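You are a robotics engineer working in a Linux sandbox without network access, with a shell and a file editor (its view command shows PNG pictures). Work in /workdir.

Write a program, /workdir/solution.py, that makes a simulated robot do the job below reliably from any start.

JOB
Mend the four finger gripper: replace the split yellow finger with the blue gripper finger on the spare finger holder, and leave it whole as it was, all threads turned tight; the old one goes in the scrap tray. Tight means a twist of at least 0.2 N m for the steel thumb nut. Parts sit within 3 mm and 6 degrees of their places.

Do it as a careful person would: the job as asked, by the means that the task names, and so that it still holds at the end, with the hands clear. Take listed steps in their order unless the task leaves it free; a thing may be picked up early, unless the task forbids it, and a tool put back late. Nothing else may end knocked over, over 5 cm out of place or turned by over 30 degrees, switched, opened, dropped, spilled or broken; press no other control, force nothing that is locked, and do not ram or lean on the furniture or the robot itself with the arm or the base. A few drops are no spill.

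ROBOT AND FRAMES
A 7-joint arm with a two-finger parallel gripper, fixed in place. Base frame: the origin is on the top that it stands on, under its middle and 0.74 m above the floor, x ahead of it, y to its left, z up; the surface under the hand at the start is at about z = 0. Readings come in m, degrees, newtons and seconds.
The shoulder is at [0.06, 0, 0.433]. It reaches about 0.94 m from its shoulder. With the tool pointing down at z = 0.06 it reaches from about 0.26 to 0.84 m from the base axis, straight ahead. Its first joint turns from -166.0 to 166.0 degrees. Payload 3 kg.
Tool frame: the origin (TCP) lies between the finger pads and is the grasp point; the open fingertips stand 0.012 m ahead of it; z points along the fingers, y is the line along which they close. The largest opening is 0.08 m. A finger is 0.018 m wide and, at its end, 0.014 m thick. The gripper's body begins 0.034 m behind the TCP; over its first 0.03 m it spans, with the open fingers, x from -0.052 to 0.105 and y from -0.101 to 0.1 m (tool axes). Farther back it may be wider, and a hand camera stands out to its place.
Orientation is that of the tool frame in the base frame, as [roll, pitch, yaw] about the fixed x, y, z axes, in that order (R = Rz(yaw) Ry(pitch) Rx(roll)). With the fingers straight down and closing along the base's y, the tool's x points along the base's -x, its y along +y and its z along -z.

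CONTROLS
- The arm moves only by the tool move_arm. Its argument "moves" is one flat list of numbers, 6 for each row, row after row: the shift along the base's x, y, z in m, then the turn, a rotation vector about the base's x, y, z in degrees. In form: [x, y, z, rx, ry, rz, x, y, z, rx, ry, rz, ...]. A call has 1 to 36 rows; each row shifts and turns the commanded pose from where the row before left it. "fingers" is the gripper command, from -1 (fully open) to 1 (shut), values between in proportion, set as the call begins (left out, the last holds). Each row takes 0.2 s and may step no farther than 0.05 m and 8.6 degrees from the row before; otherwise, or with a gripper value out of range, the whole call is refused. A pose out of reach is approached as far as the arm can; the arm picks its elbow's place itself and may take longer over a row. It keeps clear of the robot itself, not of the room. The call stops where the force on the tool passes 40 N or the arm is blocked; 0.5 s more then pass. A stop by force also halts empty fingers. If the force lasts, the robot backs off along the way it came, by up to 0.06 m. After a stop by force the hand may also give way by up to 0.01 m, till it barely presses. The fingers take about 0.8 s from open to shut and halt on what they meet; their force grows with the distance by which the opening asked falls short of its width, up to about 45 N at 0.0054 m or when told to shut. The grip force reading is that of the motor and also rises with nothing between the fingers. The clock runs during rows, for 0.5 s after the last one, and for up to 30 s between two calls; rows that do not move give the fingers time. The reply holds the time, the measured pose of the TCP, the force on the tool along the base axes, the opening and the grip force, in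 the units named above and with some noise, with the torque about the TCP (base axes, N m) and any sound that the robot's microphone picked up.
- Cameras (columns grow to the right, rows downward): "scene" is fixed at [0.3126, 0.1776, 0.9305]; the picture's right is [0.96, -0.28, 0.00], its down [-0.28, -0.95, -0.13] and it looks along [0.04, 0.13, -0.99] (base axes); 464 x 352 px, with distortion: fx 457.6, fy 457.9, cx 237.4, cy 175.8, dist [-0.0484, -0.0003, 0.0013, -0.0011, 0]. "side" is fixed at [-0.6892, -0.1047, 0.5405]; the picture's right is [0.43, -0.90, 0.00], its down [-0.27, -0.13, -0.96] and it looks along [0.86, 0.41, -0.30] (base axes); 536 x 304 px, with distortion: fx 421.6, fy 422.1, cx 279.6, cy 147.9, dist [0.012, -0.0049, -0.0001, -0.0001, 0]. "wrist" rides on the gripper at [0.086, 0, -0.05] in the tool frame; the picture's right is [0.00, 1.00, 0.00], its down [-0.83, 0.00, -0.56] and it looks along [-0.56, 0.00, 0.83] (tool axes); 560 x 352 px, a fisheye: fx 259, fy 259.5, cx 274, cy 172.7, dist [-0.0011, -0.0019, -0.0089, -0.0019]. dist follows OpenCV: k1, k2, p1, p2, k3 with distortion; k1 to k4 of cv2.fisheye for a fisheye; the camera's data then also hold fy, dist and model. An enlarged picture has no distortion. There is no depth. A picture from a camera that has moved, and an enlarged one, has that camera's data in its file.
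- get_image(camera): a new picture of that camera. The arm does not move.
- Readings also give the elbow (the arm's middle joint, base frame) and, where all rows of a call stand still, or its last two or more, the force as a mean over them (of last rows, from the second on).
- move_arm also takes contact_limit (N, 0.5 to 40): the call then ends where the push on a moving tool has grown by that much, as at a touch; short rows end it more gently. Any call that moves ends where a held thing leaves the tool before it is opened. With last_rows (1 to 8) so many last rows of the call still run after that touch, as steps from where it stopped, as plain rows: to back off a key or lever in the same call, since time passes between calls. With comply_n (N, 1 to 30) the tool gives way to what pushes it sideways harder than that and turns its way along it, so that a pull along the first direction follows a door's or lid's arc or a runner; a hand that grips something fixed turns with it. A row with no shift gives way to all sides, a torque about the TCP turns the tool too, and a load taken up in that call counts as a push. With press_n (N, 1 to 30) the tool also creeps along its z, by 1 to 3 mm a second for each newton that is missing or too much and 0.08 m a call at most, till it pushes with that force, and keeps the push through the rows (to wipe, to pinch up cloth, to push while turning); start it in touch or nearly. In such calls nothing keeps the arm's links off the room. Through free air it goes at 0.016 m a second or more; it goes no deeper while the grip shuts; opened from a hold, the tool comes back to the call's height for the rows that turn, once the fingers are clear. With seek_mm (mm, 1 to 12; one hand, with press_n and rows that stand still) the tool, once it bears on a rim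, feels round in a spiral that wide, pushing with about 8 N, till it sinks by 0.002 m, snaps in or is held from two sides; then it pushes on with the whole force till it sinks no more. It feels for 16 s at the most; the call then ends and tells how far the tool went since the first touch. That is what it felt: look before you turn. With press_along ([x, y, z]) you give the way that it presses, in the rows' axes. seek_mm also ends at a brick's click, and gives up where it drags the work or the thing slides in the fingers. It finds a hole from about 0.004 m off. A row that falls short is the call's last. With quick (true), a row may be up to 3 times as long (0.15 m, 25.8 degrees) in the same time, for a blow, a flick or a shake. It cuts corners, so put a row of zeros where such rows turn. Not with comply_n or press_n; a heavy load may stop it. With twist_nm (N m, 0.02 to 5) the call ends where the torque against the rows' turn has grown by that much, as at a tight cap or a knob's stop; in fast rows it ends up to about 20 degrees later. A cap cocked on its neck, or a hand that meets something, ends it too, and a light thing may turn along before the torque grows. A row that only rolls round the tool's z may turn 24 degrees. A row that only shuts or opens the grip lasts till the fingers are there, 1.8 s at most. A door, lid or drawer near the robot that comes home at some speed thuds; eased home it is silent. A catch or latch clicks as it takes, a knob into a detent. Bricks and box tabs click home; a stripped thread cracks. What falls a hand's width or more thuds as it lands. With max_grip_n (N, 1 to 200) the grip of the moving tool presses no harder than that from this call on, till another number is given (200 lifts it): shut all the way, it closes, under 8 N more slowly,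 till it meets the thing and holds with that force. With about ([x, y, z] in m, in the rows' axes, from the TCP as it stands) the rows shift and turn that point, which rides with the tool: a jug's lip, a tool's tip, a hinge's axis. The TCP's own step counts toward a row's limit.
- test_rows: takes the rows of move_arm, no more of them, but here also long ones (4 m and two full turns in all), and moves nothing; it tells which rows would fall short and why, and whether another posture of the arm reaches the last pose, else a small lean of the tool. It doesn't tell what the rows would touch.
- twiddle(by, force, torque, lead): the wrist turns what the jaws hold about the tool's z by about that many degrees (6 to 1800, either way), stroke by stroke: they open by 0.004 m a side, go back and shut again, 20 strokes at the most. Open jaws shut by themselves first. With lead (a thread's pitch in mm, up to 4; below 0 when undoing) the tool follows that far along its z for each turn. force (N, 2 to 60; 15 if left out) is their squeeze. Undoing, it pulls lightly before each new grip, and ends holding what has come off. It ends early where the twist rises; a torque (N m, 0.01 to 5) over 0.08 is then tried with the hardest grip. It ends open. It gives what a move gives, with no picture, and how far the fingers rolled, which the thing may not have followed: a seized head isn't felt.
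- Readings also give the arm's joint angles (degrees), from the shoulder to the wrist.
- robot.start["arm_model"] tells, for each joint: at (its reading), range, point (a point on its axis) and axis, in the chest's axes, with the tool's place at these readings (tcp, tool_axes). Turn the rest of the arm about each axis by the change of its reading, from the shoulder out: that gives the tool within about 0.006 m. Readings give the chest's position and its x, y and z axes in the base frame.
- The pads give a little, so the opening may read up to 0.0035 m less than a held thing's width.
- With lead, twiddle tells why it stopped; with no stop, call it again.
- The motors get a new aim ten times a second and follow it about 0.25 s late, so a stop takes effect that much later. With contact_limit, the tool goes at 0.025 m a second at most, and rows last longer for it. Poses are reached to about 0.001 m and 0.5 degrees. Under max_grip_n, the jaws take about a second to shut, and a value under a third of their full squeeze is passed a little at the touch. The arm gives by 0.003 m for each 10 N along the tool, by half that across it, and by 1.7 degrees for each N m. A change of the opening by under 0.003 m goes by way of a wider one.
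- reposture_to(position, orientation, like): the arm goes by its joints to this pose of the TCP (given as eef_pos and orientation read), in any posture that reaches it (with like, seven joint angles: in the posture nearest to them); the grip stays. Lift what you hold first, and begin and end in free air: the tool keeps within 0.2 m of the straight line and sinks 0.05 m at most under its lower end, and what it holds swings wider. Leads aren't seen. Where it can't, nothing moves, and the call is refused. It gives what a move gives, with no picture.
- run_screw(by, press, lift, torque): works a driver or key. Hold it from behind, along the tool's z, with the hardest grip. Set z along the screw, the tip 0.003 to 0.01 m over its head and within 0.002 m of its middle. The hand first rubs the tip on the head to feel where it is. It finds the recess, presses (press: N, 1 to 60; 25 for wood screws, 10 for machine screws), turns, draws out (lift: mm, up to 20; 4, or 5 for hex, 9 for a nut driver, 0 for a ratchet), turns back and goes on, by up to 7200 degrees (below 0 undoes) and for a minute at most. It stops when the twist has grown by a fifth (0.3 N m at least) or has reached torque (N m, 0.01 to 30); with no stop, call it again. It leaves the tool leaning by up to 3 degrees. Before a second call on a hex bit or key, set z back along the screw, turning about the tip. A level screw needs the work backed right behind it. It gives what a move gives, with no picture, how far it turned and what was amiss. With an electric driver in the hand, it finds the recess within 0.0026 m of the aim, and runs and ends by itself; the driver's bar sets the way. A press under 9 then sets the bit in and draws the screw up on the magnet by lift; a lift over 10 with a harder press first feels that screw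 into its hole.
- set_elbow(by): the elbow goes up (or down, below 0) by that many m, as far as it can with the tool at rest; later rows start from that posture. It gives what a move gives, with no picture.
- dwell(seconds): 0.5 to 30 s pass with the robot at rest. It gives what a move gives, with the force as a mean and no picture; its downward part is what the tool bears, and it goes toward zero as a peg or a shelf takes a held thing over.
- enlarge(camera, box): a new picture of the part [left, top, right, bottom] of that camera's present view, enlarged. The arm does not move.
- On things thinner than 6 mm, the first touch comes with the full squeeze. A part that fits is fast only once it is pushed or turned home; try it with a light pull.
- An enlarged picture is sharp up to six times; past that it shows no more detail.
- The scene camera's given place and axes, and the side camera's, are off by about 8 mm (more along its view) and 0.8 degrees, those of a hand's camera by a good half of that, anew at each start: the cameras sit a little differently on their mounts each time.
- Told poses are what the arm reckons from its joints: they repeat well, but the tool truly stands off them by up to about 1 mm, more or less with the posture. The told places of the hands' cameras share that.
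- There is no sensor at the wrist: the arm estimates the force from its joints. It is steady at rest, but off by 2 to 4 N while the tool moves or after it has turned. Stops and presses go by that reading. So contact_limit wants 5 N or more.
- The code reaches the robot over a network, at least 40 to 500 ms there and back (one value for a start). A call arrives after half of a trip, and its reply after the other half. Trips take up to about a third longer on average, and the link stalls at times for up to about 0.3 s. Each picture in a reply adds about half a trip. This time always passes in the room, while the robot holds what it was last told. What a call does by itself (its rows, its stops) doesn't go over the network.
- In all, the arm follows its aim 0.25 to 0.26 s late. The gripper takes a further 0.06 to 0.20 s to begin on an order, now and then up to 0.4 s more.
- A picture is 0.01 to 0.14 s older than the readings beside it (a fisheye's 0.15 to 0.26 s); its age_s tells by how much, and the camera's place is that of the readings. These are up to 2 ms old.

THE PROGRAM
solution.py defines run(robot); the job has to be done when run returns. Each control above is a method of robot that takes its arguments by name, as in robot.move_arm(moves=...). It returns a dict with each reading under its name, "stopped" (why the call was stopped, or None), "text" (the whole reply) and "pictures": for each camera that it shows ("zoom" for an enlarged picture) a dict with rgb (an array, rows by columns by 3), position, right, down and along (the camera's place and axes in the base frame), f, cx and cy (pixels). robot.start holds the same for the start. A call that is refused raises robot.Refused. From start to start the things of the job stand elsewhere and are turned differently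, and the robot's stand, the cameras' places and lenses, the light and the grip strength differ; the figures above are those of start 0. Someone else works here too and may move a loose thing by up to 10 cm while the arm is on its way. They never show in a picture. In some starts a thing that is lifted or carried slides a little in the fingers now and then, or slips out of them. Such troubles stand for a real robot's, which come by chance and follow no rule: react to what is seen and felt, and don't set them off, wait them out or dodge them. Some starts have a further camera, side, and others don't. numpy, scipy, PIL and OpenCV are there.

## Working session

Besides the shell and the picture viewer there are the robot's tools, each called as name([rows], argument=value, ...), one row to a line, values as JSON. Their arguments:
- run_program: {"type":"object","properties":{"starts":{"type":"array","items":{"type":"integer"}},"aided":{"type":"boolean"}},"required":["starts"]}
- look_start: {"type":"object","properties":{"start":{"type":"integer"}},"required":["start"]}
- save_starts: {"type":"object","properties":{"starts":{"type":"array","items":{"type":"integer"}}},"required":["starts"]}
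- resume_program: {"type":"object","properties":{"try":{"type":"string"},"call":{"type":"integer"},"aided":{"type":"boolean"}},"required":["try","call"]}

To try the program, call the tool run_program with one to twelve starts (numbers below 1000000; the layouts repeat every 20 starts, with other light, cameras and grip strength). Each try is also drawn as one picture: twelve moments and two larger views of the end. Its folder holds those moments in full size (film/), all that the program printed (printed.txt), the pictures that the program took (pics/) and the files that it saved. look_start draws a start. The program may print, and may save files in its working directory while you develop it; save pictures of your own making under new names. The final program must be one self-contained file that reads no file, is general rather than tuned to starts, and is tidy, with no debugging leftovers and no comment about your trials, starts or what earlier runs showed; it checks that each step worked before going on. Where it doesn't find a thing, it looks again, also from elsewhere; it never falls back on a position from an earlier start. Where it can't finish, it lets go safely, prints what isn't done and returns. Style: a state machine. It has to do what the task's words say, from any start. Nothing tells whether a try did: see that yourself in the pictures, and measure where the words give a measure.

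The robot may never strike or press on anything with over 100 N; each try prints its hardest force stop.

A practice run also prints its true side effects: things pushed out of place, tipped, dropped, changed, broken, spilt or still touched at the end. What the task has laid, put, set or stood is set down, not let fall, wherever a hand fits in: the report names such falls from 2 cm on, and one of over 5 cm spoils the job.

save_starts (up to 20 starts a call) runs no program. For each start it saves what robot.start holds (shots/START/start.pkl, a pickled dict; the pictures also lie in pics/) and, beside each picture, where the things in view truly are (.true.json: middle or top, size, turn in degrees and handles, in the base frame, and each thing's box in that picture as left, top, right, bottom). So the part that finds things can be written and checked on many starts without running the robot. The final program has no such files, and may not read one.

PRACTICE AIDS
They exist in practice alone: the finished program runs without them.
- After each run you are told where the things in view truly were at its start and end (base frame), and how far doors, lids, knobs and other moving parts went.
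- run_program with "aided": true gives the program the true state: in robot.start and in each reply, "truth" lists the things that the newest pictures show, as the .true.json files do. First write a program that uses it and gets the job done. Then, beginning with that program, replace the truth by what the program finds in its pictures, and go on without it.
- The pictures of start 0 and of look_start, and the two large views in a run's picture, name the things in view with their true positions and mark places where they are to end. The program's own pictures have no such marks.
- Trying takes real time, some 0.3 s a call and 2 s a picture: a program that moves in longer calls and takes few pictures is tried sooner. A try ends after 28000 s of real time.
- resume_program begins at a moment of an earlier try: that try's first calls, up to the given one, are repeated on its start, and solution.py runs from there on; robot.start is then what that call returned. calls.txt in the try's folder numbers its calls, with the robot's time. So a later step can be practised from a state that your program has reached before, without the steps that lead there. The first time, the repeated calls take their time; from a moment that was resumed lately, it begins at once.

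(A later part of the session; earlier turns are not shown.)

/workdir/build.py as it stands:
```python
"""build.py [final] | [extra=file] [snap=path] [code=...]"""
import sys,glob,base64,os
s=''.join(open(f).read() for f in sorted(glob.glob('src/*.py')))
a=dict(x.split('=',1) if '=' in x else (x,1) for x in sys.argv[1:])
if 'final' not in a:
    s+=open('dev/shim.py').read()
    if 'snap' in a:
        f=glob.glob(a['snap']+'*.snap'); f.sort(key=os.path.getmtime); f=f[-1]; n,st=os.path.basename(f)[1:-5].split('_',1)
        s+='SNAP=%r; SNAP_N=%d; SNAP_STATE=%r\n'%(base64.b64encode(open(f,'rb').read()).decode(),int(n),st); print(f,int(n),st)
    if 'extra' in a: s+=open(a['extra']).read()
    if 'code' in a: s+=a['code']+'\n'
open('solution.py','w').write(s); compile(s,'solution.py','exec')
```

```bash
cd /workdir && cat src/60_pilot.py src/65_eyes.py
```

```text
# ---------------------------------------------------------------- finding ways

SHOULDER = np.array([0.06, 0.0])
POST = np.array([-0.17, 0.175])
HIGH = 0.34       # the hand is above everything on the bench
LOW = 0.115       # the hand and its load are above any loose part
EASE = 6.0        # degrees that a joint keeps from its limits


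def arc(start, goal, spin):
    """Poses from start to goal that go round the robot, turning by a further `spin` degrees."""
    ends = [complex(*(end[:2, 3] - SHOULDER)) for end in (start, goal)]
    shift, turn = difference(start, goal)
    count = int(max(np.linalg.norm(shift) / 0.018, np.linalg.norm(turn + spin * UP) / 6)) + 1
    steps = []
    for share in np.arange(count + 1) / count:
        point = ends[0] * (ends[1] / ends[0]) ** share
        step = yawed(spin * share) @ pose(turn=turn * share) @ start
        step[:3, 3] = (*(SHOULDER + (point.real, point.imag)), start[2, 3] + shift[2] * share)
        steps.append(step)
    return steps


class Pilot:
    """Knows what stands on the bench, and takes the hand from place to place clear of it."""

    def __init__(self, arm, start):
        self.arm, self.model = arm, Kinematics(start)
        self.fixtures, self.parts = [(STAND, SAME)], []
        self.leaflet = None
        self.held, self.grasp = None, None      # the part in the jaws and its pose in the tool frame

    def things(self, *but):
        known = [part for part in self.parts if not part.lost and part is not self.held and part not in but]
        return self.fixtures + [(part.shape, part.place) for part in known]

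    def gap(self, points, *but):
        """Distance from the points to the nearest thing, up to 3 cm."""
        things = self.things(*but) + ([] if self.leaflet is None else [(LEAFLET, self.leaflet)])
        return min(shape.gap(apply(inverse(place), points)) for shape, place in things)

    def hand(self, tool, opening):
        """Points on the palm and on the jaws."""
        return apply(tool, PALM.cloud(0.007)), np.vstack([apply(place, JAW.cloud(0.004)) for _, place in jaws(tool, opening)])

    def tightness(self, tool, opening, *but):
        """From 0 to 1, how tight the room is for the hand to come straight down to this pose; None if there is none."""
        palm, tips = self.hand(tool, opening)
        least = palm[:, 2].min()
        if tips[:, 2].min() < 0.0005:
            return None
        for rise in (0, 0.015, 0.03, 0.05, 0.07, 0.09, 0.12):
            least = min(least, self.gap(palm + rise * UP, *but))
            if least < 0.0015 or self.gap(tips + (rise + 0.002) * UP, *but) < 0.002:
                return None
        return max(0.0, 1 - least / 0.02) ** 2

    def is_free(self, tool, load, *but):
        """Whether the hand may pass here with its load, a part and its pose in the tool frame."""
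        points = self.hand(tool, self.arm.opening + 0.02)
        if load:
            points += (apply(tool @ load[1], load[0].shape.cloud(0.005)),)
            but += (load[0],)
        points = np.vstack(points)
        return points[:, 2].min() > (HIGH - 0.045 if self.leaflet is None else LOW) and self.gap(points, *but) > 0.011

    @property
    def load(self):
        return self.held and (self.held, self.grasp)

    def route(self, start, goal, load, spin=0):
        """The lowest free way: straight up or down, across, and straight to the goal."""
        for z in np.arange(min(start[2, 3], goal[2, 3]), HIGH + 0.1, 0.012):
            steps = arc(at_height(start, z), at_height(goal, z), spin)
            if all(self.is_free(step, load) for step in steps[len(steps) // 2:] + steps[:len(steps) // 2]):
                return [steps[0], *steps, steps[-1], goal]
        raise Trouble("there is no free way")

    def link_room(self, joints):
        """How far elbow and wrist keep from the robot's post and from the wall behind the leaflet, on the scale of EASE."""
        points = self.model.forward(joints)[1][:, 2:]
        room = np.linalg.norm(points[..., :2] - POST, axis=2).min(1) - 0.08
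        if self.leaflet is not None:
            room = np.minimum(room, apply(inverse(self.leaflet), points)[..., 1].min(1) + 0.09)
        return 250 * room

    def ease(self, joints, poses):
        """For each posture, how well it keeps from limits, sudden swings and the wall while the tool follows the poses."""
        ease = np.full(len(joints), 99.0)
        for step in along(poses, 0.02, 6.5):
            if not (ease > 0).any():
                break
            moved, reached = self.model.solve(joints, step, 3)
            ease = np.minimum.reduce([ease, self.model.margin(moved), np.where(reached, 99, -99),
                                      25 - np.abs(moved - joints).max(1), self.link_room(moved)])
            joints = moved
        return ease

    def direct_way(self, goal, onward):
        """A way to the goal, from which the arm can go on through `onward`, without a change of posture."""
        tool, joints = self.arm.tool, self.arm.joints[None]
        turn, needed = difference(tool, goal)[1][2], np.clip(self.ease(joints, [tool, tool])[0] - 1, 0, EASE)
        for spin in (0, -360 * np.sign(turn))[:1 + (abs(turn) > 60)]:
            way = self.route(tool, goal, self.load, spin)
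            if self.ease(joints, [tool, *way, *onward])[0] > needed:
                return way
        return None

    def can_swing(self, start, end, sag=0.0):
        """Whether arm and hand stay free as the joints go straight from start to end, also if the hand sags."""
        line = np.linspace(start, end, int(np.abs(end - start).max() / 6) + 12)[1:-1]
        return self.link_room(line).min() > -5 and all(self.is_free(raised(tool, -sag), self.load) for tool in self.model.forward(line)[0])

    def lifted(self, joints):
        """A posture near this one, and freely reached from it, that has the hand high up. None if there is none."""
        here = self.model.tool_at(joints)[:3, 3]
        if here[2] > HIGH - 0.02:
            return joints
        tries = np.random.default_rng(0).normal(joints, (8, 25, 8, 15, 8, 20, 1), (3000, 7))
        tries = tries[(self.model.margin(tries) > EASE) & (self.link_room(tries) > EASE)]
        points = self.model.forward(tries)[0][:, :3, 3]
        order = np.argsort(np.linalg.norm(points - here, axis=1) + 0.001 * np.linalg.norm(tries - joints, axis=1))
        return next((high for high in tries[order][points[order, 2] > HIGH - 0.015][:8] if self.can_swing(joints, high)), None)

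    def postures_for(self, goal, onward):
        """Postures at the goal from which the arm can go on through `onward`, the best first."""
        postures = self.model.postures(goal)
        ease = self.ease(postures, [goal, goal, *onward])
        order = np.argsort(0.01 * np.abs(postures - self.arm.joints).max(1) + 0.05 * np.abs(postures[:, 2]) - np.minimum(ease, 18))
        return postures[order][ease[order] > EASE]

    def change_posture(self, goal, onward):
        """Goes to the goal by the joints, over two high postures, into one that suits `onward`. False if there is none."""
        arm = self.arm
        for joints in self.postures_for(goal, onward)[:20]:
            if not self.is_free(arm.tool, self.load):
                arm.follow(self.route(arm.tool, arm.tool, self.load)[:1])
            top, over = self.lifted(arm.joints), self.lifted(joints)
            if top is not None and over is not None and self.can_swing(top, over, 0.04):
                if all(np.abs(step - arm.joints).max() < 5 or arm.reposture(self.model.tool_at(step), step) for step in (top, over, joints)):
                    arm.follow([goal])
                    return True
        return False

    def go(self, choices):
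        """Goes to the first of the choices (cost, goal, onward poses, ...) that the arm can manage, and returns that choice.

        A change of posture counts as a further cost.
        """
        tries = [(choice[0] + extra, extra, choice) for choice in choices for extra in (0.0, 1.2)]
        for _, reposture, choice in sorted(tries, key=HEAD):
            if reposture:
                if self.change_posture(*choice[1:3]):
                    return choice
            elif way := self.direct_way(*choice[1:3]):
                self.arm.follow(way)
                return choice
        raise Trouble("the arm has no way to get there")

    def go_to_see(self, point, distance, leans, earlier=(), thing=None):
        """Takes the camera to where it has a clear view of the point, from another side than in the earlier views."""
        choices = []
        target = point + 0.012 * np.vstack([np.eye(3), -np.eye(3)[:2]])
        present = heading(self.arm.tool[:3, 0])
        for turn, lean in product((0, 35, -35, 70, -70, 105, -105, 140, -140, 180), leans):
            for further in np.arange(0, 0.3, 0.025):
                tool = self.arm.facing(point, present + turn, lean, distance + further)
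                if self.is_free(tool, self.load):
                    view = View(self.arm.wrist_picture, tool @ self.arm.mount)
                    screens = self.things(thing) + ([(self.held.shape, tool @ self.grasp)] if self.held else [])
                    likeness = max([unit(point - view.eye) @ unit(point - other.eye) for other in earlier], default=0)
                    cost = 2 * view.hidden(target, screens, 0).mean() + 8 * max(0, likeness - 0.8) + abs(turn) / 200 + 5 * further
                    choices.append((cost, tool, ()))
                    break
        self.go(choices)


# ---------------------------------------------------------------- seeing the parts

class Eyes:
    """Keeps the places of the parts up to date, with the wrist camera."""

    def __init__(self, arm, pilot):
        self.arm, self.pilot = arm, pilot
        self.base = self.table_shade = self.map = None

    def overview(self, point, turn=0.0):
        """A wide view from high above the point, or from the nearest place that the arm reaches."""
        outward = point[:2] - SHOULDER
        point = np.r_[SHOULDER + unit(outward) * np.clip(np.linalg.norm(outward), 0.33, 0.62), 0]
        self.pilot.go([(abs(extra) / 90, self.arm.facing(point, heading(-outward) + turn + extra, 25, 0.45), ())
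                       for extra in (0, 40, -40, 90, -90, 180)])
        return self.arm.look()

    def find_base(self):
        """Rough pose of the gripper and its split finger's slot, as the wrist camera sees them from above."""
        robot = self.arm.robot
        views = [View(picture) for picture in robot.start["pictures"].values()]
        for azimuth in (0, 60, -60, 120, -120, None):
            score, base, _ = max(map(find_gripper, views), key=HEAD)
            if score > 0.55:
                view = self.overview(base[:3, 3])
                score, base, split = find_gripper(view)
                if score > 0.7:
                    return base, split, view
            if azimuth is not None:
                views = [self.overview(apply(yawed(azimuth), (0.5, 0, 0))), View(robot.get_image(camera="scene")["pictures"]["scene"])]
        raise Trouble("the gripper to be mended is nowhere to be seen")

    def map_bench(self, base, first):
        """Finds the table's shade, its bare places and the leaflet."""
        views = [first] + [self.overview(apply(base, (x, y, 0)), turn) for x, y, turn in
                           ((0.16, 0.08, -25), (0.1, -0.05, 20), (-0.12, -0.04, 0), (-0.1, 0.1, -25))]
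        ring = apply(base, level(np.vstack([circle(radius, count=90) for radius in (0.12, 0.14, 0.16)]), 0))
        shades = np.vstack([sample(view.shades, view.project(ring)) for view in views])
        company = (np.linalg.norm(shades[:, None] - shades[None], axis=2) < 0.04)
        self.table_shade = np.median(shades[company[company.sum(1).argmax()]], 0)
        self.map = TableMap(base)
        for view in views:
            self.map.add(view, colours(view, self.table_shade)["table"])
        self.pilot.leaflet = self.map.leaflet()
        return views

    def calibrate(self, base, group):
        """Exact pose of the gripper, and with it the true mount of the wrist camera, from views of the group all round."""
        views, centre = [], apply(base, (0, 0, 0.08))
        for lean in (35, 0, 20, 5):
            self.pilot.go_to_see(centre, 0.22, (lean,), views)
            views.append(self.arm.look())
        for doubt, camera_doubt in (((0.008, 0.008, 0.002, 0, 0, 4), (0.005, 0.8)), ((0.002, 0.002, 0.001, 0, 0, 1), (0.002, 0.4))):
            base, support = fit(group, base, views, doubt, camera_doubt=camera_doubt)
        if support < 0.55:
            raise Trouble("the gripper does not look as it should")
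        self.arm.mount = inverse(self.arm.tool) @ views[-1].frame
        self.base = base

    def matcher(self, view, part):
        """The part's colour in the view, leaving out where something else may hide it or be taken for it."""
        masks, scale = colours(view, self.table_shade), view.scale(self.base[:3, 3] + BODY_Z * UP)
        known = [other for other in self.pilot.parts if other is not part and other is not self.pilot.held and not other.lost]
        alike = [(other.shape, other.place) for other in known if other.shape in (part.shape, FINGER)
                 or other.kind.colour == part.kind.colour and other.kind is not RETAINER]
        held = [(self.pilot.held.shape, self.arm.tool @ self.pilot.grasp)] if self.pilot.held else []
        colour, skip = masks[part.kind.colour], view.paint(alike + held + view.screens, 1 + 0.002 * scale)
        if part.kind.colour == "blue":
            skip |= view.paint([(PORT, self.base)], 2)
        if part.kind.colour == "plain":
            plate = view.paint([(PLATE, other.place) for other in known if other.kind is RETAINER])
            skip |= view.paint([(BODY, self.base)], 2) & ~plate | grown(plate, 2) & grown(~plate, 2)
            colour = np.where(plate, (colour | masks["table"]) & highlights(view, 0.035 * scale), colour)
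        return Match(view, part.shape, colour, skip)

    def watch(self, view):
        """Marks those loose parts as lost in whose place the view shows bare table. True if all are still there."""
        table = colours(view, self.table_shade)["table"]
        self.map.add(view, table)
        for part in self.pilot.parts:
            if not part.lost and part is not self.pilot.held and part.shape.bottom(part.place) < 0.02:
                if view.shows(view.project(part.shape.middle(part.place)), 10):
                    inside = ~grown(~view.paint([(part.shape, part.place)]), 2)
                    part.lost = inside.sum() > 20 and table[inside].mean() > 0.35
        return not any(part.lost for part in self.pilot.parts)

    def resting(self, part, pixels):
        """All poses in which the part could rest with its middle at these pixels, each in its view."""
        places = []
        for support, (rest, period) in product((0.0, TRAY_FLOOR, 0.008, BODY_Z, 0.08), part.kind.rests):
            height = support + part.shape.middle(rest)[2] - part.shape.bottom(rest)
            middle = np.mean([view.spot(pixel, height) for view, pixel in pixels], 0)
            if abs(self.support_under(part, middle) - support) < 0.002 and STAND.gap(middle[None]) > 0:
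                turned = [yawed(yaw) @ rest for yaw in np.arange(0, max(period, 1), 15)]
                places += [pose(middle - part.shape.middle(rest)) @ rest for rest in turned]
        return places

    def support_under(self, part, point):
        """Height of what lies beneath the point."""
        tops = [0.0]
        for shape, place in self.pilot.things(part):
            top = {BODY: BODY_Z, PLATE: 0.004, TRAY: TRAY_FLOOR}.get(shape)
            if top and shape.gap(np.r_[apply(inverse(place), point)[:2], top - 0.001][None]) < 0:
                tops.append(place[2, 3] + top)
        return max(tops)

    def sightings(self, view, part):
        """Points at which the view shows a patch like the part, the likeliest first."""
        match, found = self.matcher(view, part), []
        mask = ndimage.binary_opening(match.colour & match.judged) & view.shows(np.dstack(np.indices(view.size[::-1])[::-1]))
        for pixel, area in blobs(mask, 12)[:30]:
            point = view.spot(pixel, 0.02)
            size = np.sqrt(area) / view.scale(point) / np.linalg.norm(np.subtract(*part.shape.extent))
            if 0.12 < size < 1 and np.linalg.norm(point[:2] - SHOULDER) < 0.85 and apply(inverse(self.pilot.leaflet), point)[1] > -0.01:
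                score, place = max(((match(place), place) for place in self.resting(part, [(view, pixel)])), key=HEAD, default=(0, None))
                if score > 0.25:
                    found.append(((0 if part.place is None else apart(place, part.place)) - score, part.shape.middle(place)))
        return [point for _, point in sorted(found, key=HEAD)]

    def examine(self, part, point):
        """Looks at the point from two sides. True if the part lies there, in whatever way; its place is then known."""
        size, views = np.linalg.norm(np.subtract(*part.shape.extent)) / 2, []
        for _ in range(2):
            self.pilot.go_to_see(point, 0.17 + size, (0, 20), views, part)
            views.append(self.arm.look(point[None], 1.2 * size + 0.025))
        score, place = self.recognise(part, point, views)
        if score > 1.0:
            part.place, part.lost = place, False
        return not part.lost

    def guesses(self, part, point, matches):
        """Poses that the part may have near the point: resting in any way on its patch, or on the way to its seat."""
        pixels = []
        for match in matches:
            patches = blobs(ndimage.binary_opening(match.colour & match.judged, iterations=2), 30)[:4]
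            if patches:
                near = match.view.project(point)
                pixels.append((match.view, max(patches, key=lambda patch: np.sqrt(patch[1]) - np.linalg.norm(patch[0] - near))[0]))
        guesses = self.resting(part, pixels) if pixels else []
        if part.seat is not None and np.linalg.norm(point[:2] - part.seat[:2, 3]) < 0.04:
            for rise, pitch in product(np.arange(0, part.kind.entries[0], 0.005), (0,) if part.round else (0, -6, 6, -12, 12)):
                guesses.append(raised(part.seat, rise) @ pose(turn=(0, pitch, 0)))
        return guesses

    def recognise(self, part, point, views):
        """Score (up to 2) and pose of the best match of the part's colour and edges in the views."""
        matches = [self.matcher(view, part) for view in views]

        def colour_score(place):
            return np.mean([match(place) for match in matches])

        scored = sorted(((colour_score(place), place) for place in self.guesses(part, point, matches)), key=lambda entry: -entry[0])
        best = (0.0, None)
        for score, place in scored[:14]:
            if score < max(0.15, scored[0][0] - 0.25):
                break
            place = climb(colour_score, place, 0.003, 0)[1]
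            loose = 6 if part.shape.bottom(place) > 0.02 else 1.5
            place, support = fit([(part.shape, SAME)], place, views, (0.003, 0.003, 0.0005 * loose, loose, loose, 9), self.pilot.things(part))
            best = max(best, (support + colour_score(place), place), key=HEAD)
        return best

    def confirm(self, part):
        """A close look at a part near its known place. True if it is there; the place is then corrected."""
        view = self.arm.look(apply(part.place, part.shape.vertices), 0.015)
        doubt = (0.003, 0.003, 0, 0, 0, 4)
        if part.mounted:
            doubt = (0.0005, 0.0005, 0.003, 0.3, 0.3, 0) if part.round else (0.001, 0.001, 0.002, 1, 1, 2)
        place, support = fit([(part.shape, SAME)], part.place, [view], doubt, self.pilot.things(part))
        match = self.matcher(view, part)(place)
        part.lost = support < 0.35 or support + match < 0.9
        if not part.lost:
            part.place = place
        return not part.lost

    def locate_in_hand(self, view):
        """Corrects the pose of the held part in the jaws."""
        part, tool = self.pilot.held, self.arm.tool
        screens = [(shape, inverse(tool) @ place) for shape, place in self.pilot.things()]
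        for doubt in ((0.002, 0.0007, 0.002, 1.5, 4, 2), (0.005, 0.001, 0.006, 3, 14, 4)):
            shift, support = fit([(part.shape, self.pilot.grasp)], SAME, [view.relative_to(tool)], doubt, screens)
            if support > 0.5:
                self.pilot.grasp = shift @ self.pilot.grasp
                return
        raise Trouble(f"the {part.name} does not sit in the jaws as it should")

    def locate_seat(self, view):
        """The held part's seat, as this view shows the gripper."""
        part = self.pilot.held
        group = [(shape, place) for shape, place in self.pilot.things() if shape in (BODY, STUD, PLATE) and place[2, 3] + shape.extent[1][2] > 0.05]
        screens = [thing for thing in self.pilot.things() if not any(thing[1] is place for _, place in group)]
        group = [(shape, inverse(part.seat) @ place) for shape, place in group]
        seat, support = fit(group, part.seat, [view], (0.002, 0.002, 0.0007, 0, 0, 0.7), screens + [(part.shape, self.arm.tool @ self.pilot.grasp)])
        if support < 0.4:
            raise Trouble(f"the seat of the {part.name} does not look as it should")
        return seat
```

```bash
cd /workdir && cat src/10_geom.py src/30_shapes.py src/20_kin.py
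```

```text
"""Mends the four finger gripper: takes it apart, scraps the split finger, fits the spare, closes it again."""

import copy
from dataclasses import dataclass
from functools import cached_property, lru_cache
from itertools import islice, product
from operator import itemgetter

import cv2
import numpy as np
from scipy import ndimage
from scipy.spatial import ConvexHull
from scipy.spatial.transform import Rotation

UP = np.array([0.0, 0.0, 1.0])
SAME = np.eye(4)
HEAD = itemgetter(0)


class Trouble(Exception):
    """A step did not work out."""


class Slipped(Trouble):
    """The held part has left the jaws."""


# ---------------------------------------------------------------- geometry

def pose(position=(0, 0, 0), turn=(0, 0, 0)):
    """4 x 4 transform from a position and a rotation vector in degrees."""
    matrix = np.eye(4)
    matrix[:3, :3] = Rotation.from_rotvec(turn, degrees=True).as_matrix()
    matrix[:3, 3] = position
    return matrix


def yawed(degrees, position=(0, 0, 0)):
    return pose(position, (0, 0, degrees))


def hand_pose(position, yaw, lean=0.0):
    """Tool pointing down, its camera towards `yaw` and raised by `lean`."""
    return yawed(yaw, position) @ pose(turn=(180, 0, 0)) @ pose(turn=(0, lean, 0))


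def raised(matrix, height):
    return pose(height * UP) @ matrix


def at_height(matrix, z):
    return raised(matrix, z - matrix[2, 3])


def inverse(matrix):
    return np.linalg.inv(matrix)


def apply(matrix, points):
    return np.asarray(points, float) @ matrix[:3, :3].T + matrix[:3, 3]


def heading(vector):
    return np.degrees(np.arctan2(vector[1], vector[0]))


def spun(matrix, degrees):
    """Turned about the vertical through its own origin."""
    return yawed(degrees, matrix[:3, 3]) @ pose(-matrix[:3, 3]) @ matrix


def tilt_of(matrix):
    return np.degrees(np.arccos(np.clip(matrix[2, 2], -1, 1)))


def wrap(degrees, period=360.0):
    return (degrees + period / 2) % period - period / 2


def difference(a, b):
    """Shift (m) and turn (rotation vector, degrees) that lead from pose a to pose b."""
    turn = Rotation.from_matrix(b[:3, :3] @ a[:3, :3].T).as_rotvec(degrees=True)
    return b[:3, 3] - a[:3, 3], turn


def apart(a, b):
    """Level distance between two poses."""
    return np.linalg.norm(a[:2, 3] - b[:2, 3])


def between(a, b, stride, swing):
    """Poses after a up to b, at most `stride` m and `swing` degrees apart."""
    shift, turn = difference(a, b)
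    count = int(max(1, np.ceil(np.linalg.norm(shift) / stride), np.ceil(np.linalg.norm(turn) / swing)))
    steps = []
    for share in np.arange(1, count + 1) / count:
        step = pose(turn=turn * share) @ a
        step[:3, 3] = a[:3, 3] + shift * share
        steps.append(step)
    return steps


def along(poses, stride, swing):
    steps = []
    for a, b in zip(poses, poses[1:]):
        steps += between(a, b, stride, swing)
    return steps


def unit(vectors):
    return vectors / np.maximum(np.linalg.norm(vectors, axis=-1, keepdims=True), 1e-12)


# ---------------------------------------------------------------- shapes

def oblong(x, y, corner=0.0, middle=(0, 0)):
    """Outline of a rectangle with half sides x and y and rounded corners."""
    angles = np.radians([a + b for a in (0, 90, 180, 270) for b in ((0, 30, 60, 90) if corner else (45,))])
    signs = np.repeat([(1, 1), (-1, 1), (-1, -1), (1, -1)], len(angles) // 4, axis=0)
    return middle + signs * (x - corner, y - corner) + corner * np.c_[np.cos(angles), np.sin(angles)]


def circle(radius, middle=(0, 0), count=24):
    angles = np.linspace(0, 2 * np.pi, count, endpoint=False)
    return middle + radius * np.c_[np.cos(angles), np.sin(angles)]


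def level(outline, *heights):
    """The outline laid at each height: an edge, or the corners of a prism."""
    return np.vstack([np.c_[outline, np.full(len(outline), z)] for z in heights])


def box(xs, ys, zs):
    return np.array([(x, y, z) for x in xs for y in ys for z in zs])


class Shape:
    """Convex solids, with the sharp edges and round flanks by which a camera can tell their pose."""

    def __init__(self, solids, edges=(), flanks=(), spacing=0.002):
        hulls = [ConvexHull(corners) for corners in solids]
        self.corners = [hull.points[hull.vertices] for hull in hulls]
        self.planes = [np.unique(hull.equations.round(6), axis=0) for hull in hulls]
        self.vertices = np.vstack(self.corners)
        self.triangles = np.vstack([hull.points[hull.simplices] for hull in hulls])
        self.extent = self.vertices.min(0), self.vertices.max(0)
        points, tangents = [np.zeros((0, 3))], [np.zeros((0, 3))]
        for loop in edges:
            for a, b in zip(loop, np.roll(loop, -1, 0)):
                count = int(max(1, round(np.linalg.norm(b - a) / spacing)))
                points.append(a + (b - a) * (np.arange(count)[:, None] + 0.5) / count)
                tangents.append(np.tile(unit(b - a), (count, 1)))
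        self.edges, self.tangents = np.vstack(points), np.vstack(tangents)
        self.flanks = np.vstack([np.zeros((0, 6)), *flanks])

    def bottom(self, place):
        return apply(place, self.vertices)[:, 2].min()

    def middle(self, place):
        return apply(place, np.mean(self.extent, 0))

    @lru_cache(maxsize=None)
    def cloud(self, spacing):
        """Points spread over the surface."""
        points = []
        for a, b, c in self.triangles:
            count = int(max(np.linalg.norm([b - a, c - a, c - b], axis=1)) / spacing) + 1
            i, j = np.array([(i, j) for i in range(count + 1) for j in range(count + 1 - i)]).T / count
            points.append(a + i[:, None] * (b - a) + j[:, None] * (c - a))
        points = np.vstack(points)
        spread = points[np.unique(np.round(points / spacing), axis=0, return_index=True)[1]]
        return np.vstack([spread, self.vertices])

    def gap(self, points, within=0.03):
        """Least distance from the points to the shape, up to `within`; below 0 inside."""
        near = points[((points > self.extent[0] - within) & (points < self.extent[1] + within)).all(1)]
        if not len(near):
            return within
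        return min((near @ planes[:, :3].T + planes[:, 3]).max(1).min(initial=within) for planes in self.planes)

    def hides(self, points, eye, slack):
        """Which points lie behind the shape, grown by `slack`, as seen from the eye."""
        hidden = np.zeros(len(points), bool)
        for planes in self.planes:
            height = points @ planes[:, :3].T + planes[:, 3] - slack
            rise = (eye - points) @ planes[:, :3].T + 1e-12
            crossing = -height / rise
            hidden |= np.where(rise < 0, crossing, 0).max(1, initial=0) < np.where(rise > 0, crossing, 1).min(1, initial=1)
        return hidden


def flank(outline, *heights):
    """Outermost points of an upright round wall, each with its outward normal."""
    normals = circle(1.0, count=60)
    points = level(outline[np.argmax(normals @ outline.T, 1)], *heights)
    return np.hstack([points, level(normals, *np.zeros(len(heights)))])


def cross_outline(length, corner):
    block, bar = oblong(0.040, 0.045, 0.006), oblong(length, 0.017, corner)
    quarter = np.vstack([bar[:4], [(0.040, 0.017)], block[:4]])
    half = np.vstack([quarter, quarter[::-1] * (-1, 1)])
    return np.vstack([half, -half]), block, bar


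# The gripper to be mended, in its own frame: x along the studs' line, z up from the table.
SLOTS = [(x, y) for x in (-0.020, 0.020) for y in (-0.025, 0.025)]
STUDS = [(-0.068, 0.0), (0.068, 0.0)]
POCKET_Z, BODY_Z, PLATE_Z, SPACER_Z, NUT_Z, STUD_Z = 0.066, 0.072, 0.076, 0.085, 0.0975, 0.103


def make_plate():
    outline, block, bar = cross_outline(0.102, 0.006)
    holes = [oblong(0.0115, 0.0096, middle=(x, 1.008 * y)) for x, y in SLOTS]
    holes += [circle(0.0045, stud, 12) for stud in STUDS]
    return Shape([level(part, -0.004, 0.004) for part in (block, bar)],
                 [level(loop, z) for loop in [outline, *holes] for z in (-0.004, 0.004)], spacing=0.003)


def make_body():
    outline, block, bar = cross_outline(0.080, 0.008)
    solids = [level(block, 0.05, BODY_Z), level(bar, 0.05, BODY_Z), level(circle(0.04, count=12), 0, 0.05),
              box((-0.047, 0.047), (-0.047, 0.047), (0, 0.012)), *PORT.corners]
    pockets = [oblong(0.0135, 0.0135, middle=slot) for slot in SLOTS]
    return Shape(solids, [level(loop, BODY_Z) for loop in [outline, *pockets]])


def make_finger():
    """Standing on its flange, the bellows towards +x."""
    def section(z, count):
        front, side = (np.interp(z, (0.012, 0.055, 0.092), sizes) for sizes in ((0.0087, 0.0083, 0.0048), (0.0105, 0.0101, 0.0075)))
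        angles = np.linspace(-np.pi / 2, np.pi / 2, count)
        belly = np.c_[(front + 0.002) * np.cos(angles) - 0.002, side * np.sin(angles)]
        return np.vstack([(-0.008, 0.0004 - side), belly, (-0.008, side - 0.0004)])

    corner = np.array([(0.013, 0.008), (0.0118, 0.0118), (0.008, 0.013)])
    flange = np.vstack([apply(yawed(turn), level(corner, 0))[:, :2] for turn in (0, 90, 180, 270)])
    stem = [level(section(z, 7), z) for z in (0.006, 0.055, 0.094)] + [level(oblong(0.004, 0.004, middle=(-0.004, 0)), 0.098)]
    beads = [flank(section(z, 41), z - 0.001, z + 0.001) for z in np.linspace(0.0118, 0.0923, 8)]
    return Shape([level(flange, 0, 0.006), np.vstack(stem)], [level(flange, 0), level(flange, 0.006)], beads)


PORT = Shape([box((-0.018, -0.002), (0.03, 0.058), (0.015, 0.04))])
PLATE, BODY, FINGER = make_plate(), make_body(), make_finger()
BODY_TOP = Shape([level(outline, BODY_Z - 0.001, 0.08) for outline in cross_outline(0.102, 0.006)[1:]])
STUD = Shape([level(circle(0.004, count=12), BODY_Z, STUD_Z)], [level(circle(0.003, count=12), STUD_Z)],
             [flank(circle(0.004, count=60), *np.linspace(0.083, 0.1, 6))])
NUT = Shape([level(circle(0.0128, count=12), -0.0025, 0.0075), level(circle(0.008, count=12), -0.0075, 0)],
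            [level(circle(radius), z) for radius, z in ((0.01235, 0.0075), (0.00505, 0.0075), (0.01275, -0.002), (0.008, -0.0075))],
            [flank(circle(0.0128, count=60), -0.001, 0.002, 0.005)])
SPACER = Shape([level(circle(0.01, count=12), -0.005, 0.005)],
               [level(circle(radius), side * z) for radius, z in ((0.01, 0.0042), (0.0045, 0.005)) for side in (-1, 1)],
               [flank(circle(0.01, count=60), -0.002, 0.002)])
TRAY_FLOOR = 0.004
TRAY = Shape([level(oblong(0.075, 0.055, 0.008), 0, TRAY_FLOOR),
              *(box((side * 0.071, side * 0.075), (-0.052, 0.052), (0, 0.03)) for side in (-1, 1)),
              *(box((-0.072, 0.072), (side * 0.051, side * 0.055), (0, 0.03)) for side in (-1, 1))],
             [level(oblong(0.075, 0.055, 0.008), 0.03)], spacing=0.006)
LEAFLET = Shape([np.vstack([box((-0.6, 0.6), (0, -0.4), (0,)), box((-0.6, 0.6), (-0.175, -0.4), (0.27,))])])
STAND = Shape([box((-0.2, 0.148), (-0.222, 0.222), (0, 0.102))])

# The robot's own hand, in the tool frame; a jaw is given for the opening 0.
PALM = Shape([box((-0.019, 0.019), (-0.102, 0.102), (-0.034, -0.06)), box((-0.03, 0.03), (-0.102, 0.102), (-0.06, -0.105)),
              box((-0.053, -0.02), (-0.016, 0.016), (-0.044, -0.082)), box((0.074, 0.106), (-0.015, 0.015), (-0.042, -0.075)),
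              np.vstack([box((0.02, 0.03), (-0.012, 0.012), (-0.085, -0.105)), box((0.075, 0.09), (-0.012, 0.012), (-0.06, -0.08))]),
              level(circle(0.052, count=12), -0.1, -0.2)])
JAW = Shape([box((-0.009, 0.009), (0, 0.014), (-0.012, 0.012)),
             np.vstack([box((-0.009, 0.009), (0.004, 0.015), (-0.008,)), box((-0.0105, 0.0105), (0.01, 0.029), (-0.034,))])])


def jaws(tool, opening):
    return [(JAW, tool @ yawed(turn) @ pose((0, opening / 2, 0))) for turn in (0, 180)]


# ---------------------------------------------------------------- arm model

class Kinematics:
    """The arm's joints, for many postures at once."""

    def __init__(self, start):
        model, chest = start["arm_model"], np.array(start["chest position"])
        self.rest = np.array(model["at"])
        self.low, self.high = np.array(model["range"], float).T
        self.low[3] = max(self.low[3], 42)      # a straighter elbow leaves no reach in hand
        self.points = np.array(model["point"]) + chest
        self.axes = unit(np.array(model["axis"]))
        self.cross = np.array([np.cross(np.eye(3), axis) for axis in self.axes])
        self.tool = pose(np.array(model["tcp"]) + chest)
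        self.tool[:3, :3] = Rotation.from_matrix(np.array(model["tool_axes"]).T).as_matrix()

    def forward(self, joints):
        """Tool poses, points on the joint axes, and the axes."""
        angles = np.radians(joints - self.rest)[:, :, None, None]
        turns = np.eye(3) + np.sin(angles) * self.cross + (1 - np.cos(angles)) * (self.cross @ self.cross)
        frame = np.tile(np.eye(4), (len(joints), 1, 1))
        points, axes = [], []
        for i, point in enumerate(self.points):
            points.append(frame[:, :3, :3] @ point + frame[:, :3, 3])
            axes.append(frame[:, :3, :3] @ self.axes[i])
            frame[:, :3, :3] = frame[:, :3, :3] @ turns[:, i]
            frame[:, :3, 3] = points[-1] - frame[:, :3, :3] @ point
        return frame @ self.tool, np.stack(points, 1), np.stack(axes, 1)

    def tool_at(self, joints):
        return self.forward(joints[None])[0][0]

    def solve(self, joints, goal, rounds):
        """Go to `goal` by the least joint motion, as the robot does. Also tells which postures got there."""
        for _ in range(rounds):
            tool, points, axes = self.forward(joints)
            turn = Rotation.from_matrix(goal[:3, :3] @ tool[:, :3, :3].transpose(0, 2, 1)).as_rotvec()
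            error = np.hstack([goal[:3, 3] - tool[:, :3, 3], turn])
            columns = np.concatenate([np.cross(axes, tool[:, None, :3, 3] - points), axes], 2)
            gram = columns.transpose(0, 2, 1) @ columns + 1e-5 * np.eye(6)
            step = (columns @ np.linalg.solve(gram, error[:, :, None]))[:, :, 0]
            joints = joints + np.degrees(step * np.minimum(1, 0.4 / (np.abs(step).max(1, keepdims=True) + 1e-9)))
        return joints, np.abs(error).max(1) < 0.004

    def postures(self, goal):
        """A spread of all postures that reach `goal`."""
        random, middle = np.random.default_rng(0), (self.low + self.high) / 2
        joints = random.uniform(self.low, self.high, (250, 7))
        for rounds, copies, slack in ((25, 4, 40), (8, 4, 15), (8, 0, 0)):
            joints, reached = self.solve(joints, goal, rounds)
            joints = wrap(joints - middle) + middle
            joints = joints[reached & (self.margin(joints) > -slack)]
            joints = joints[np.unique(np.round(joints / (10 + slack)), axis=0, return_index=True)[1]]
            joints = np.vstack([joints, *(random.normal(joints, slack) for _ in range(copies))])
        return joints

    def margin(self, joints):
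        return np.minimum(joints - self.low, self.high - joints).min(1)
```

```bash
cd /workdir && python3 build.py snap=runs/025_start2/s0159_choose "code=HALT=lambda job,name: name in('tighten','give_up') or job.setbacks>2 or (job.part and job.part.tries>3)"
```

```text
runs/025_start2/s0159_choose.snap 159 choose
```

resume_program(try="025_start2", call=159)

```text
start 2: the program ran to its end; ended at 952 s after 209 calls; force stops 0; side effects: mend retainer is still touched; picture: runs/026_start2/film.png
truly, at the start (base frame, m): blue gripper finger middle [0.403, 0.318, 0.115], turned 135.0 degrees; blue gripper finger middle [0.193, 0.271, 0.049], turned -39.0 degrees; blue gripper finger middle [0.438, 0.283, 0.115], turned -45.0 degrees; blue gripper finger middle [0.41, 0.255, 0.115], turned -45.0 degrees; retainer plate middle [0.407, 0.286, 0.076], turned -135.0 degrees; red spacer middle [0.455, 0.334, 0.085], turned -135.0 degrees; red spacer middle [0.359, 0.238, 0.085], turned -135.0 degrees; steel thumb nut middle [0.455, 0.334, 0.097], turned -135.0 degrees; steel thumb nut middle [0.359, 0.238, 0.097], turned -135.0 degrees; split yellow finger middle [0.375, 0.29, 0.115], turned 135.0 degrees; mend scrap top [0.626, 0.477, 0.004], turned -135.0 degrees; spare finger holder middle [0.166, 0.187, 0.007], turned -135.0 degrees
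truly, at the end (base frame, m): blue gripper finger middle [0.403, 0.319, 0.115], turned 135.0 degrees; blue gripper finger middle [0.193, 0.271, 0.049], turned -39.0 degrees; blue gripper finger middle [0.438, 0.283, 0.115], turned -45.0 degrees; blue gripper finger middle [0.41, 0.255, 0.115], turned -45.0 degrees; retainer plate middle [0.407, 0.286, 0.086], turned -135.0 degrees; red spacer middle [0.464, 0.428, 0.005], turned -135.0 degrees; red spacer middle [0.392, 0.498, 0.005], turned -136.0 degrees; steel thumb nut middle [0.534, 0.386, 0.008], turned -74.0 degrees; steel thumb nut middle [0.436, 0.463, 0.008], turned -121.0 degrees; split yellow finger middle [0.375, 0.29, 0.115], turned 135.0 degrees; gripper leaflet middle [0.566, 0.142, 0.133], turned -143.0 degrees; scrap tray middle [0.626, 0.477, 0.015], turned -135.0 degrees; spare finger holder middle [0.166, 0.187, 0.007], turned -135.0 degrees; stock carton middle [0.831, 0.286, 0.035], turned -138.0 degrees; stock carton middle [0.875, 0.33, 0.025], turned -133.0 degrees
[159 t0 cpu1] reach near thumb nut 
   reposture [ 48.  26.  -7.  98. -11.  70. -27.] True
   reposture [  16.  -13.   14.  155. -104.   -4. -101.] True
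   reposture [   5.   18.   17.  150. -104.   -0. -101.] True
   fit confirm [167] q 0.91 [-0.1  0.4  1.6] [-0.  0. -0.]
[169 t437 cpu3] loosen near thumb nut 
[262 t701 cpu4] lift near thumb nut 
[265 t705 cpu4] carry near thumb nut 
[268 t713 cpu4] set_down near thumb nut -> [434.6 456.    7.4] yaw 45.2 tilt 0.0
   fit locate_in_hand [269] q 0.78 [ 0.2  0.4 -0.6] [-0.3 -0.2 -0.2]
set_down: stopped in row 8: the arm was blocked (forearm on something outside); the commanded pose is now the measured one
[271 t720 cpu4] recover near thumb nut 
recover: the part slipped out of the jaws
[272 t723 cpu4] recover near thumb nut 
[274 t733 cpu4] search  
   recognise near thumb nut [281, 284] [437.7 462.7   7.5] 0.95 [437.9 463.6  12.3] yaw -89.9 tilt 89.6
   recognise near thumb nut [287, 290] [471.1 317.   12.8] 0.00 False
   recognise near thumb nut [293, 296] [351.4 197.9  12.8] 0.00 False
   reposture [-16. -22.  29. 168. -65. -11. -10.] True
   reposture [ 56.  19.  -1. 103. -21.  74. -47.] True
   recognise near thumb nut [304, 307] [437.1 463.2   7.5] 1.06 [435.5 463.   11.5] yaw -31.9 tilt 89.9
[307 t816 cpu11] reach near spacer 
   reposture [  25.   25.   22.  107.  -23.   36. -113.] True
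   reposture [   8.   -2.   22.  140. -134.  -21.  -77.] True
   reposture [  -1.   22.   24.  145. -127.    3.  -77.] True
   fit confirm [315] q 0.98 [-0.3  0.6  1.5] [-0. -0.  0.]
[317 t841 cpu14] lift near spacer 
[320 t848 cpu14] carry near spacer 
[323 t856 cpu15] set_down near spacer -> [392.1 498.3   4.9] yaw 45.1 tilt 0.0
   fit locate_in_hand [324] q 0.88 [-0.2  0.6  0.6] [-0.1 -2.4 -0.1]
[328 t868 cpu15] release near spacer 
   fit confirm [333] q 0.95 [-0.1 -0.3  0. ] [-0. -0.  0.]
[333 t876 cpu15] reach far spacer 
   fit confirm [338] q 0.95 [-0.3  0.1  1.9] [-0.  0. -0.]
[340 t896 cpu16] lift far spacer 
[343 t902 cpu16] carry far spacer 
[346 t907 cpu17] set_down far spacer -> [463.  427.8   4.9] yaw 45.2 tilt 0.0
   fit locate_in_hand [347] q 0.90 [-0.9 -0.4  1. ] [ 0.1 -2.1  0.1]
[351 t918 cpu17] release far spacer 
   fit confirm [356] q 0.96 [1.3 1.  0. ] [-0. -0.  0.]
[356 t926 cpu17] reach retainer plate 
   fit confirm [361] q 0.93 [0.  0.5 0. ] [ 0.1 -0.  -0.1]
[363 t941 cpu18] lift retainer plate 
lift: the retainer plate does not come free
[368 t952 cpu18] recover retainer plate 
halted
```

```bash
cd /workdir && ls runs/026_start2 | head -50 && awk '$1>=262 && $1<=276 || $1>=356' runs/026_start2/moves.txt | cut -c1-330
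```

```text
calls.txt
film
film.png
moves.txt
pics
printed.txt
s0159_choose.snap
s0159_reach.snap
s0169_loosen.snap
s0262_lift.snap
s0265_carry.snap
s0268_set_down.snap
s0271_recover.snap
s0272_recover.snap
s0274_choose.snap
s0274_search.snap
s0307_choose.snap
s0307_reach.snap
s0317_lift.snap
s0320_carry.snap
s0323_set_down.snap
s0328_release.snap
s0333_choose.snap
s0333_reach.snap
s0340_lift.snap
s0343_carry.snap
s0346_set_down.snap
s0351_release.snap
s0356_choose.snap
s0356_reach.snap
s0363_lift.snap
s0368_recover.snap
solution.py
v0166.pkl
v0167.pkl
v0268.pkl
v0269.pkl
v0278.pkl
v0281.pkl
v0284.pkl
v0287.pkl
v0290.pkl
v0293.pkl
v0296.pkl
v0301.pkl
v0304.pkl
v0307.pkl
v0314.pkl
v0315.pkl
v0323.pkl
262 700.6 move_arm 2 {} [0.3591, 0.2388, 0.1171] [179.5, -14.0, 75.0] F [-1.2, -2.0, -0.7] T [0.16, 0.17, 0.34] op 0.0248 24.3 j [-16.8, 33.3, 33.7, 146.0, -105.9, 5.6, -138.0]  
263 701.9 move_arm 1 {'fingers': 1.0, 'max_grip_n': 30.0} [0.3591, 0.2388, 0.1171] [179.5, -14.0, 75.0] F [-1.0, -2.2, -0.6] T [0.09, 0.1, 0.3] op 0.0248 25.1 j [-16.8, 33.3, 33.7, 146.0, -105.9, 5.6, -138.0]  
264 703.6 move_arm 3 {} [0.3591, 0.2388, 0.1171] [179.5, -14.0, 75.0] F [-1.1, -2.1, -0.7] T [0.12, 0.04, 0.3] op 0.0248 24.7 j [-16.8, 33.3, 33.7, 146.0, -105.9, 5.6, -138.0]  
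265 705.4 move_arm 4 {'contact_limit': 10} [0.3585, 0.2387, 0.1321] [179.5, -14.1, 75.0] F [0.9, 2.1, -0.3] T [0.08, 0.0, 0.05] op 0.0248 24.6 j [-15.9, 29.3, 33.1, 148.2, -99.5, 3.4, -142.9]  
266 711.4 move_arm 22 {} [0.4352, 0.4562, 0.1369] [179.7, -14.0, 74.9] F [-0.4, 0.7, -0.1] T [0.01, -0.16, 0.1] op 0.0248 24.7 j [5.0, 45.8, 39.4, 119.7, -60.6, 20.6, -165.4]  
267 713.0 dwell 0 {'seconds': 0.5} [0.4353, 0.4561, 0.137] [179.7, -14.0, 74.9] F [-0.6, 0.7, 0.0] T [-0.02, -0.15, 0.1] op 0.0248 24.3 j [5.0, 45.8, 39.4, 119.7, -60.6, 20.6, -165.5]  
270 716.9 move_arm 6 {} [0.4343, 0.4564, 0.0468] [179.7, -14.0, 74.9] F [0.3, 1.0, 0.7] T [0.2, -0.06, 0.07] op 0.0248 24.6 j [13.9, 56.5, 28.6, 111.5, -70.0, 14.5, -158.1]  
271 720.3 move_arm 9 {'contact_limit': 6.0} [0.437, 0.4632, 0.0461] [179.4, -14.6, 75.0] F [-0.4, -0.1, -1.2] T [-0.13, 0.1, -0.12] op 0.0248 24.7 j [14.5, 57.1, 28.4, 110.3, -70.4, 14.2, -157.8] stopped in row 8: the arm was blocked (forearm on something outside);  
272 723.1 move_arm 36 {'contact_limit': 12} [0.4374, 0.463, 0.0742] [179.4, -14.7, 75.1] F [0.8, 0.0, 0.0] T [0.04, 0.19, 0.06] op 0.0 0.1 j [12.2, 53.6, 31.2, 113.2, -68.0, 15.8, -159.8] stopped in row 9: the held thing left the tool; the commanded pose is  
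273 724.8 move_arm 1 {'fingers': 0.009999999999999898} [0.4374, 0.4631, 0.0742] [179.3, -14.7, 75.1] F [1.1, -0.2, -0.1] T [0.06, 0.14, 0.12] op 0.0399 0.1 j [12.2, 53.6, 31.2, 113.2, -68.0, 15.8, -159.8]  
274 732.6 move_arm 34 {'contact_limit': 12} [0.4375, 0.463, 0.2103] [179.3, -14.7, 75.1] F [-0.2, 0.6, 0.3] T [-0.17, -0.11, -0.11] op 0.0399 0.0 j [-2.5, 38.9, 49.7, 122.7, -52.2, 25.8, -171.2]  
275 741.1 move_arm 36 {} [0.4261, 0.4469, 0.2096] [-179.6, -24.9, -123.5] F [0.9, -3.8, 0.9] T [0.13, 0.07, 0.04] op 0.0399 0.0 j [36.6, 37.0, 17.3, 98.1, -12.9, 71.9, 3.0]  
276 744.0 move_arm 9 {} [0.4258, 0.4459, 0.3554] [180.0, -25.1, -129.2] F [1.0, -3.4, -0.6] T [0.19, 0.16, 0.02] op 0.0399 0.1 j [34.8, 25.7, 19.0, 93.1, -6.9, 87.7, 4.8]  
357 931.5 move_arm 10 {} [0.4695, 0.3493, 0.1379] [179.9, -25.9, -134.7] F [-1.5, -0.9, -0.2] T [0.01, -0.18, -0.03] op 0.034 0.0 j [40.1, 38.4, 1.0, 106.5, -2.7, 60.9, -2.5]  
358 933.1 move_arm 1 {'fingers': -0.19999999999999996} [0.4694, 0.3493, 0.1378] [179.9, -25.9, -134.7] F [-1.6, -1.1, 0.0] T [0.04, -0.32, -0.11] op 0.0479 0.0 j [40.1, 38.4, 1.0, 106.5, -2.7, 60.9, -2.5]  
359 934.6 dwell 0 {'seconds': 0.5} [0.4694, 0.3494, 0.1378] [179.9, -25.9, -134.7] F [-1.5, -1.0, 0.0] T [0.05, -0.33, -0.07] op 0.0479 0.2 j [40.1, 38.4, 1.0, 106.5, -2.7, 60.9, -2.5]  
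362 937.9 move_arm 3 {} [0.4696, 0.3494, 0.1199] [179.9, -25.9, -134.7] F [-0.3, -0.1, 1.3] T [-0.1, -0.07, -0.06] op 0.0479 0.1 j [40.0, 40.7, 1.0, 105.8, -2.8, 59.4, -2.4]  
363 941.2 move_arm 11 {'contact_limit': 6.0} [0.4697, 0.3502, 0.0879] [179.9, -25.9, -134.7] F [0.4, -0.1, -0.2] T [0.22, 0.05, 0.03] op 0.0479 0.1 j [40.0, 44.8, 1.1, 104.1, -3.0, 57.0, -2.1]  
364 943.1 move_arm 1 {'fingers': 1.0, 'max_grip_n': 200.0} [0.4697, 0.3503, 0.0881] [179.9, -25.9, -134.7] F [0.2, -0.2, -0.3] T [0.2, 0.0, -0.01] op 0.0337 41.4 j [40.0, 44.8, 1.0, 104.1, -3.0, 57.0, -2.1]  
365 944.8 move_arm 3 {} [0.4698, 0.3502, 0.0881] [179.9, -25.9, -134.7] F [0.3, -0.2, -0.4] T [0.17, 0.02, -0.05] op 0.0337 41.2 j [40.0, 44.8, 1.0, 104.1, -3.0, 57.0, -2.1]  
366 947.3 move_arm 27 {'contact_limit': 10} [0.469, 0.3491, 0.1073] [179.9, -25.9, -134.7] F [0.1, 0.7, -3.8] T [-0.11, 0.33, 0.14] op 0.0337 40.8 j [39.9, 42.2, 1.2, 105.4, -3.0, 58.4, -2.2] stopped in row 7: the force on the tool changed by as much as was aske 
367 949.7 move_arm 36 {'contact_limit': 10} [0.469, 0.3494, 0.1086] [179.9, -25.9, -134.7] F [-0.5, -0.9, -4.5] T [0.04, -0.3, -0.23] op 0.0337 41.0 j [39.8, 42.1, 1.2, 105.4, -3.0, 58.4, -2.1] stopped in row 6: the force on the tool changed by as much as was aske 
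368 952.0 move_arm 36 {'contact_limit': 10} [0.469, 0.3494, 0.1091] [179.9, -26.0, -134.7] F [0.0, -0.3, -4.2] T [-0.07, 0.02, 0.09] op 0.0337 40.4 j [39.8, 42.0, 1.3, 105.4, -3.1, 58.5, -2.1] stopped in row 6: the force on the tool changed by as much as was aske 
```

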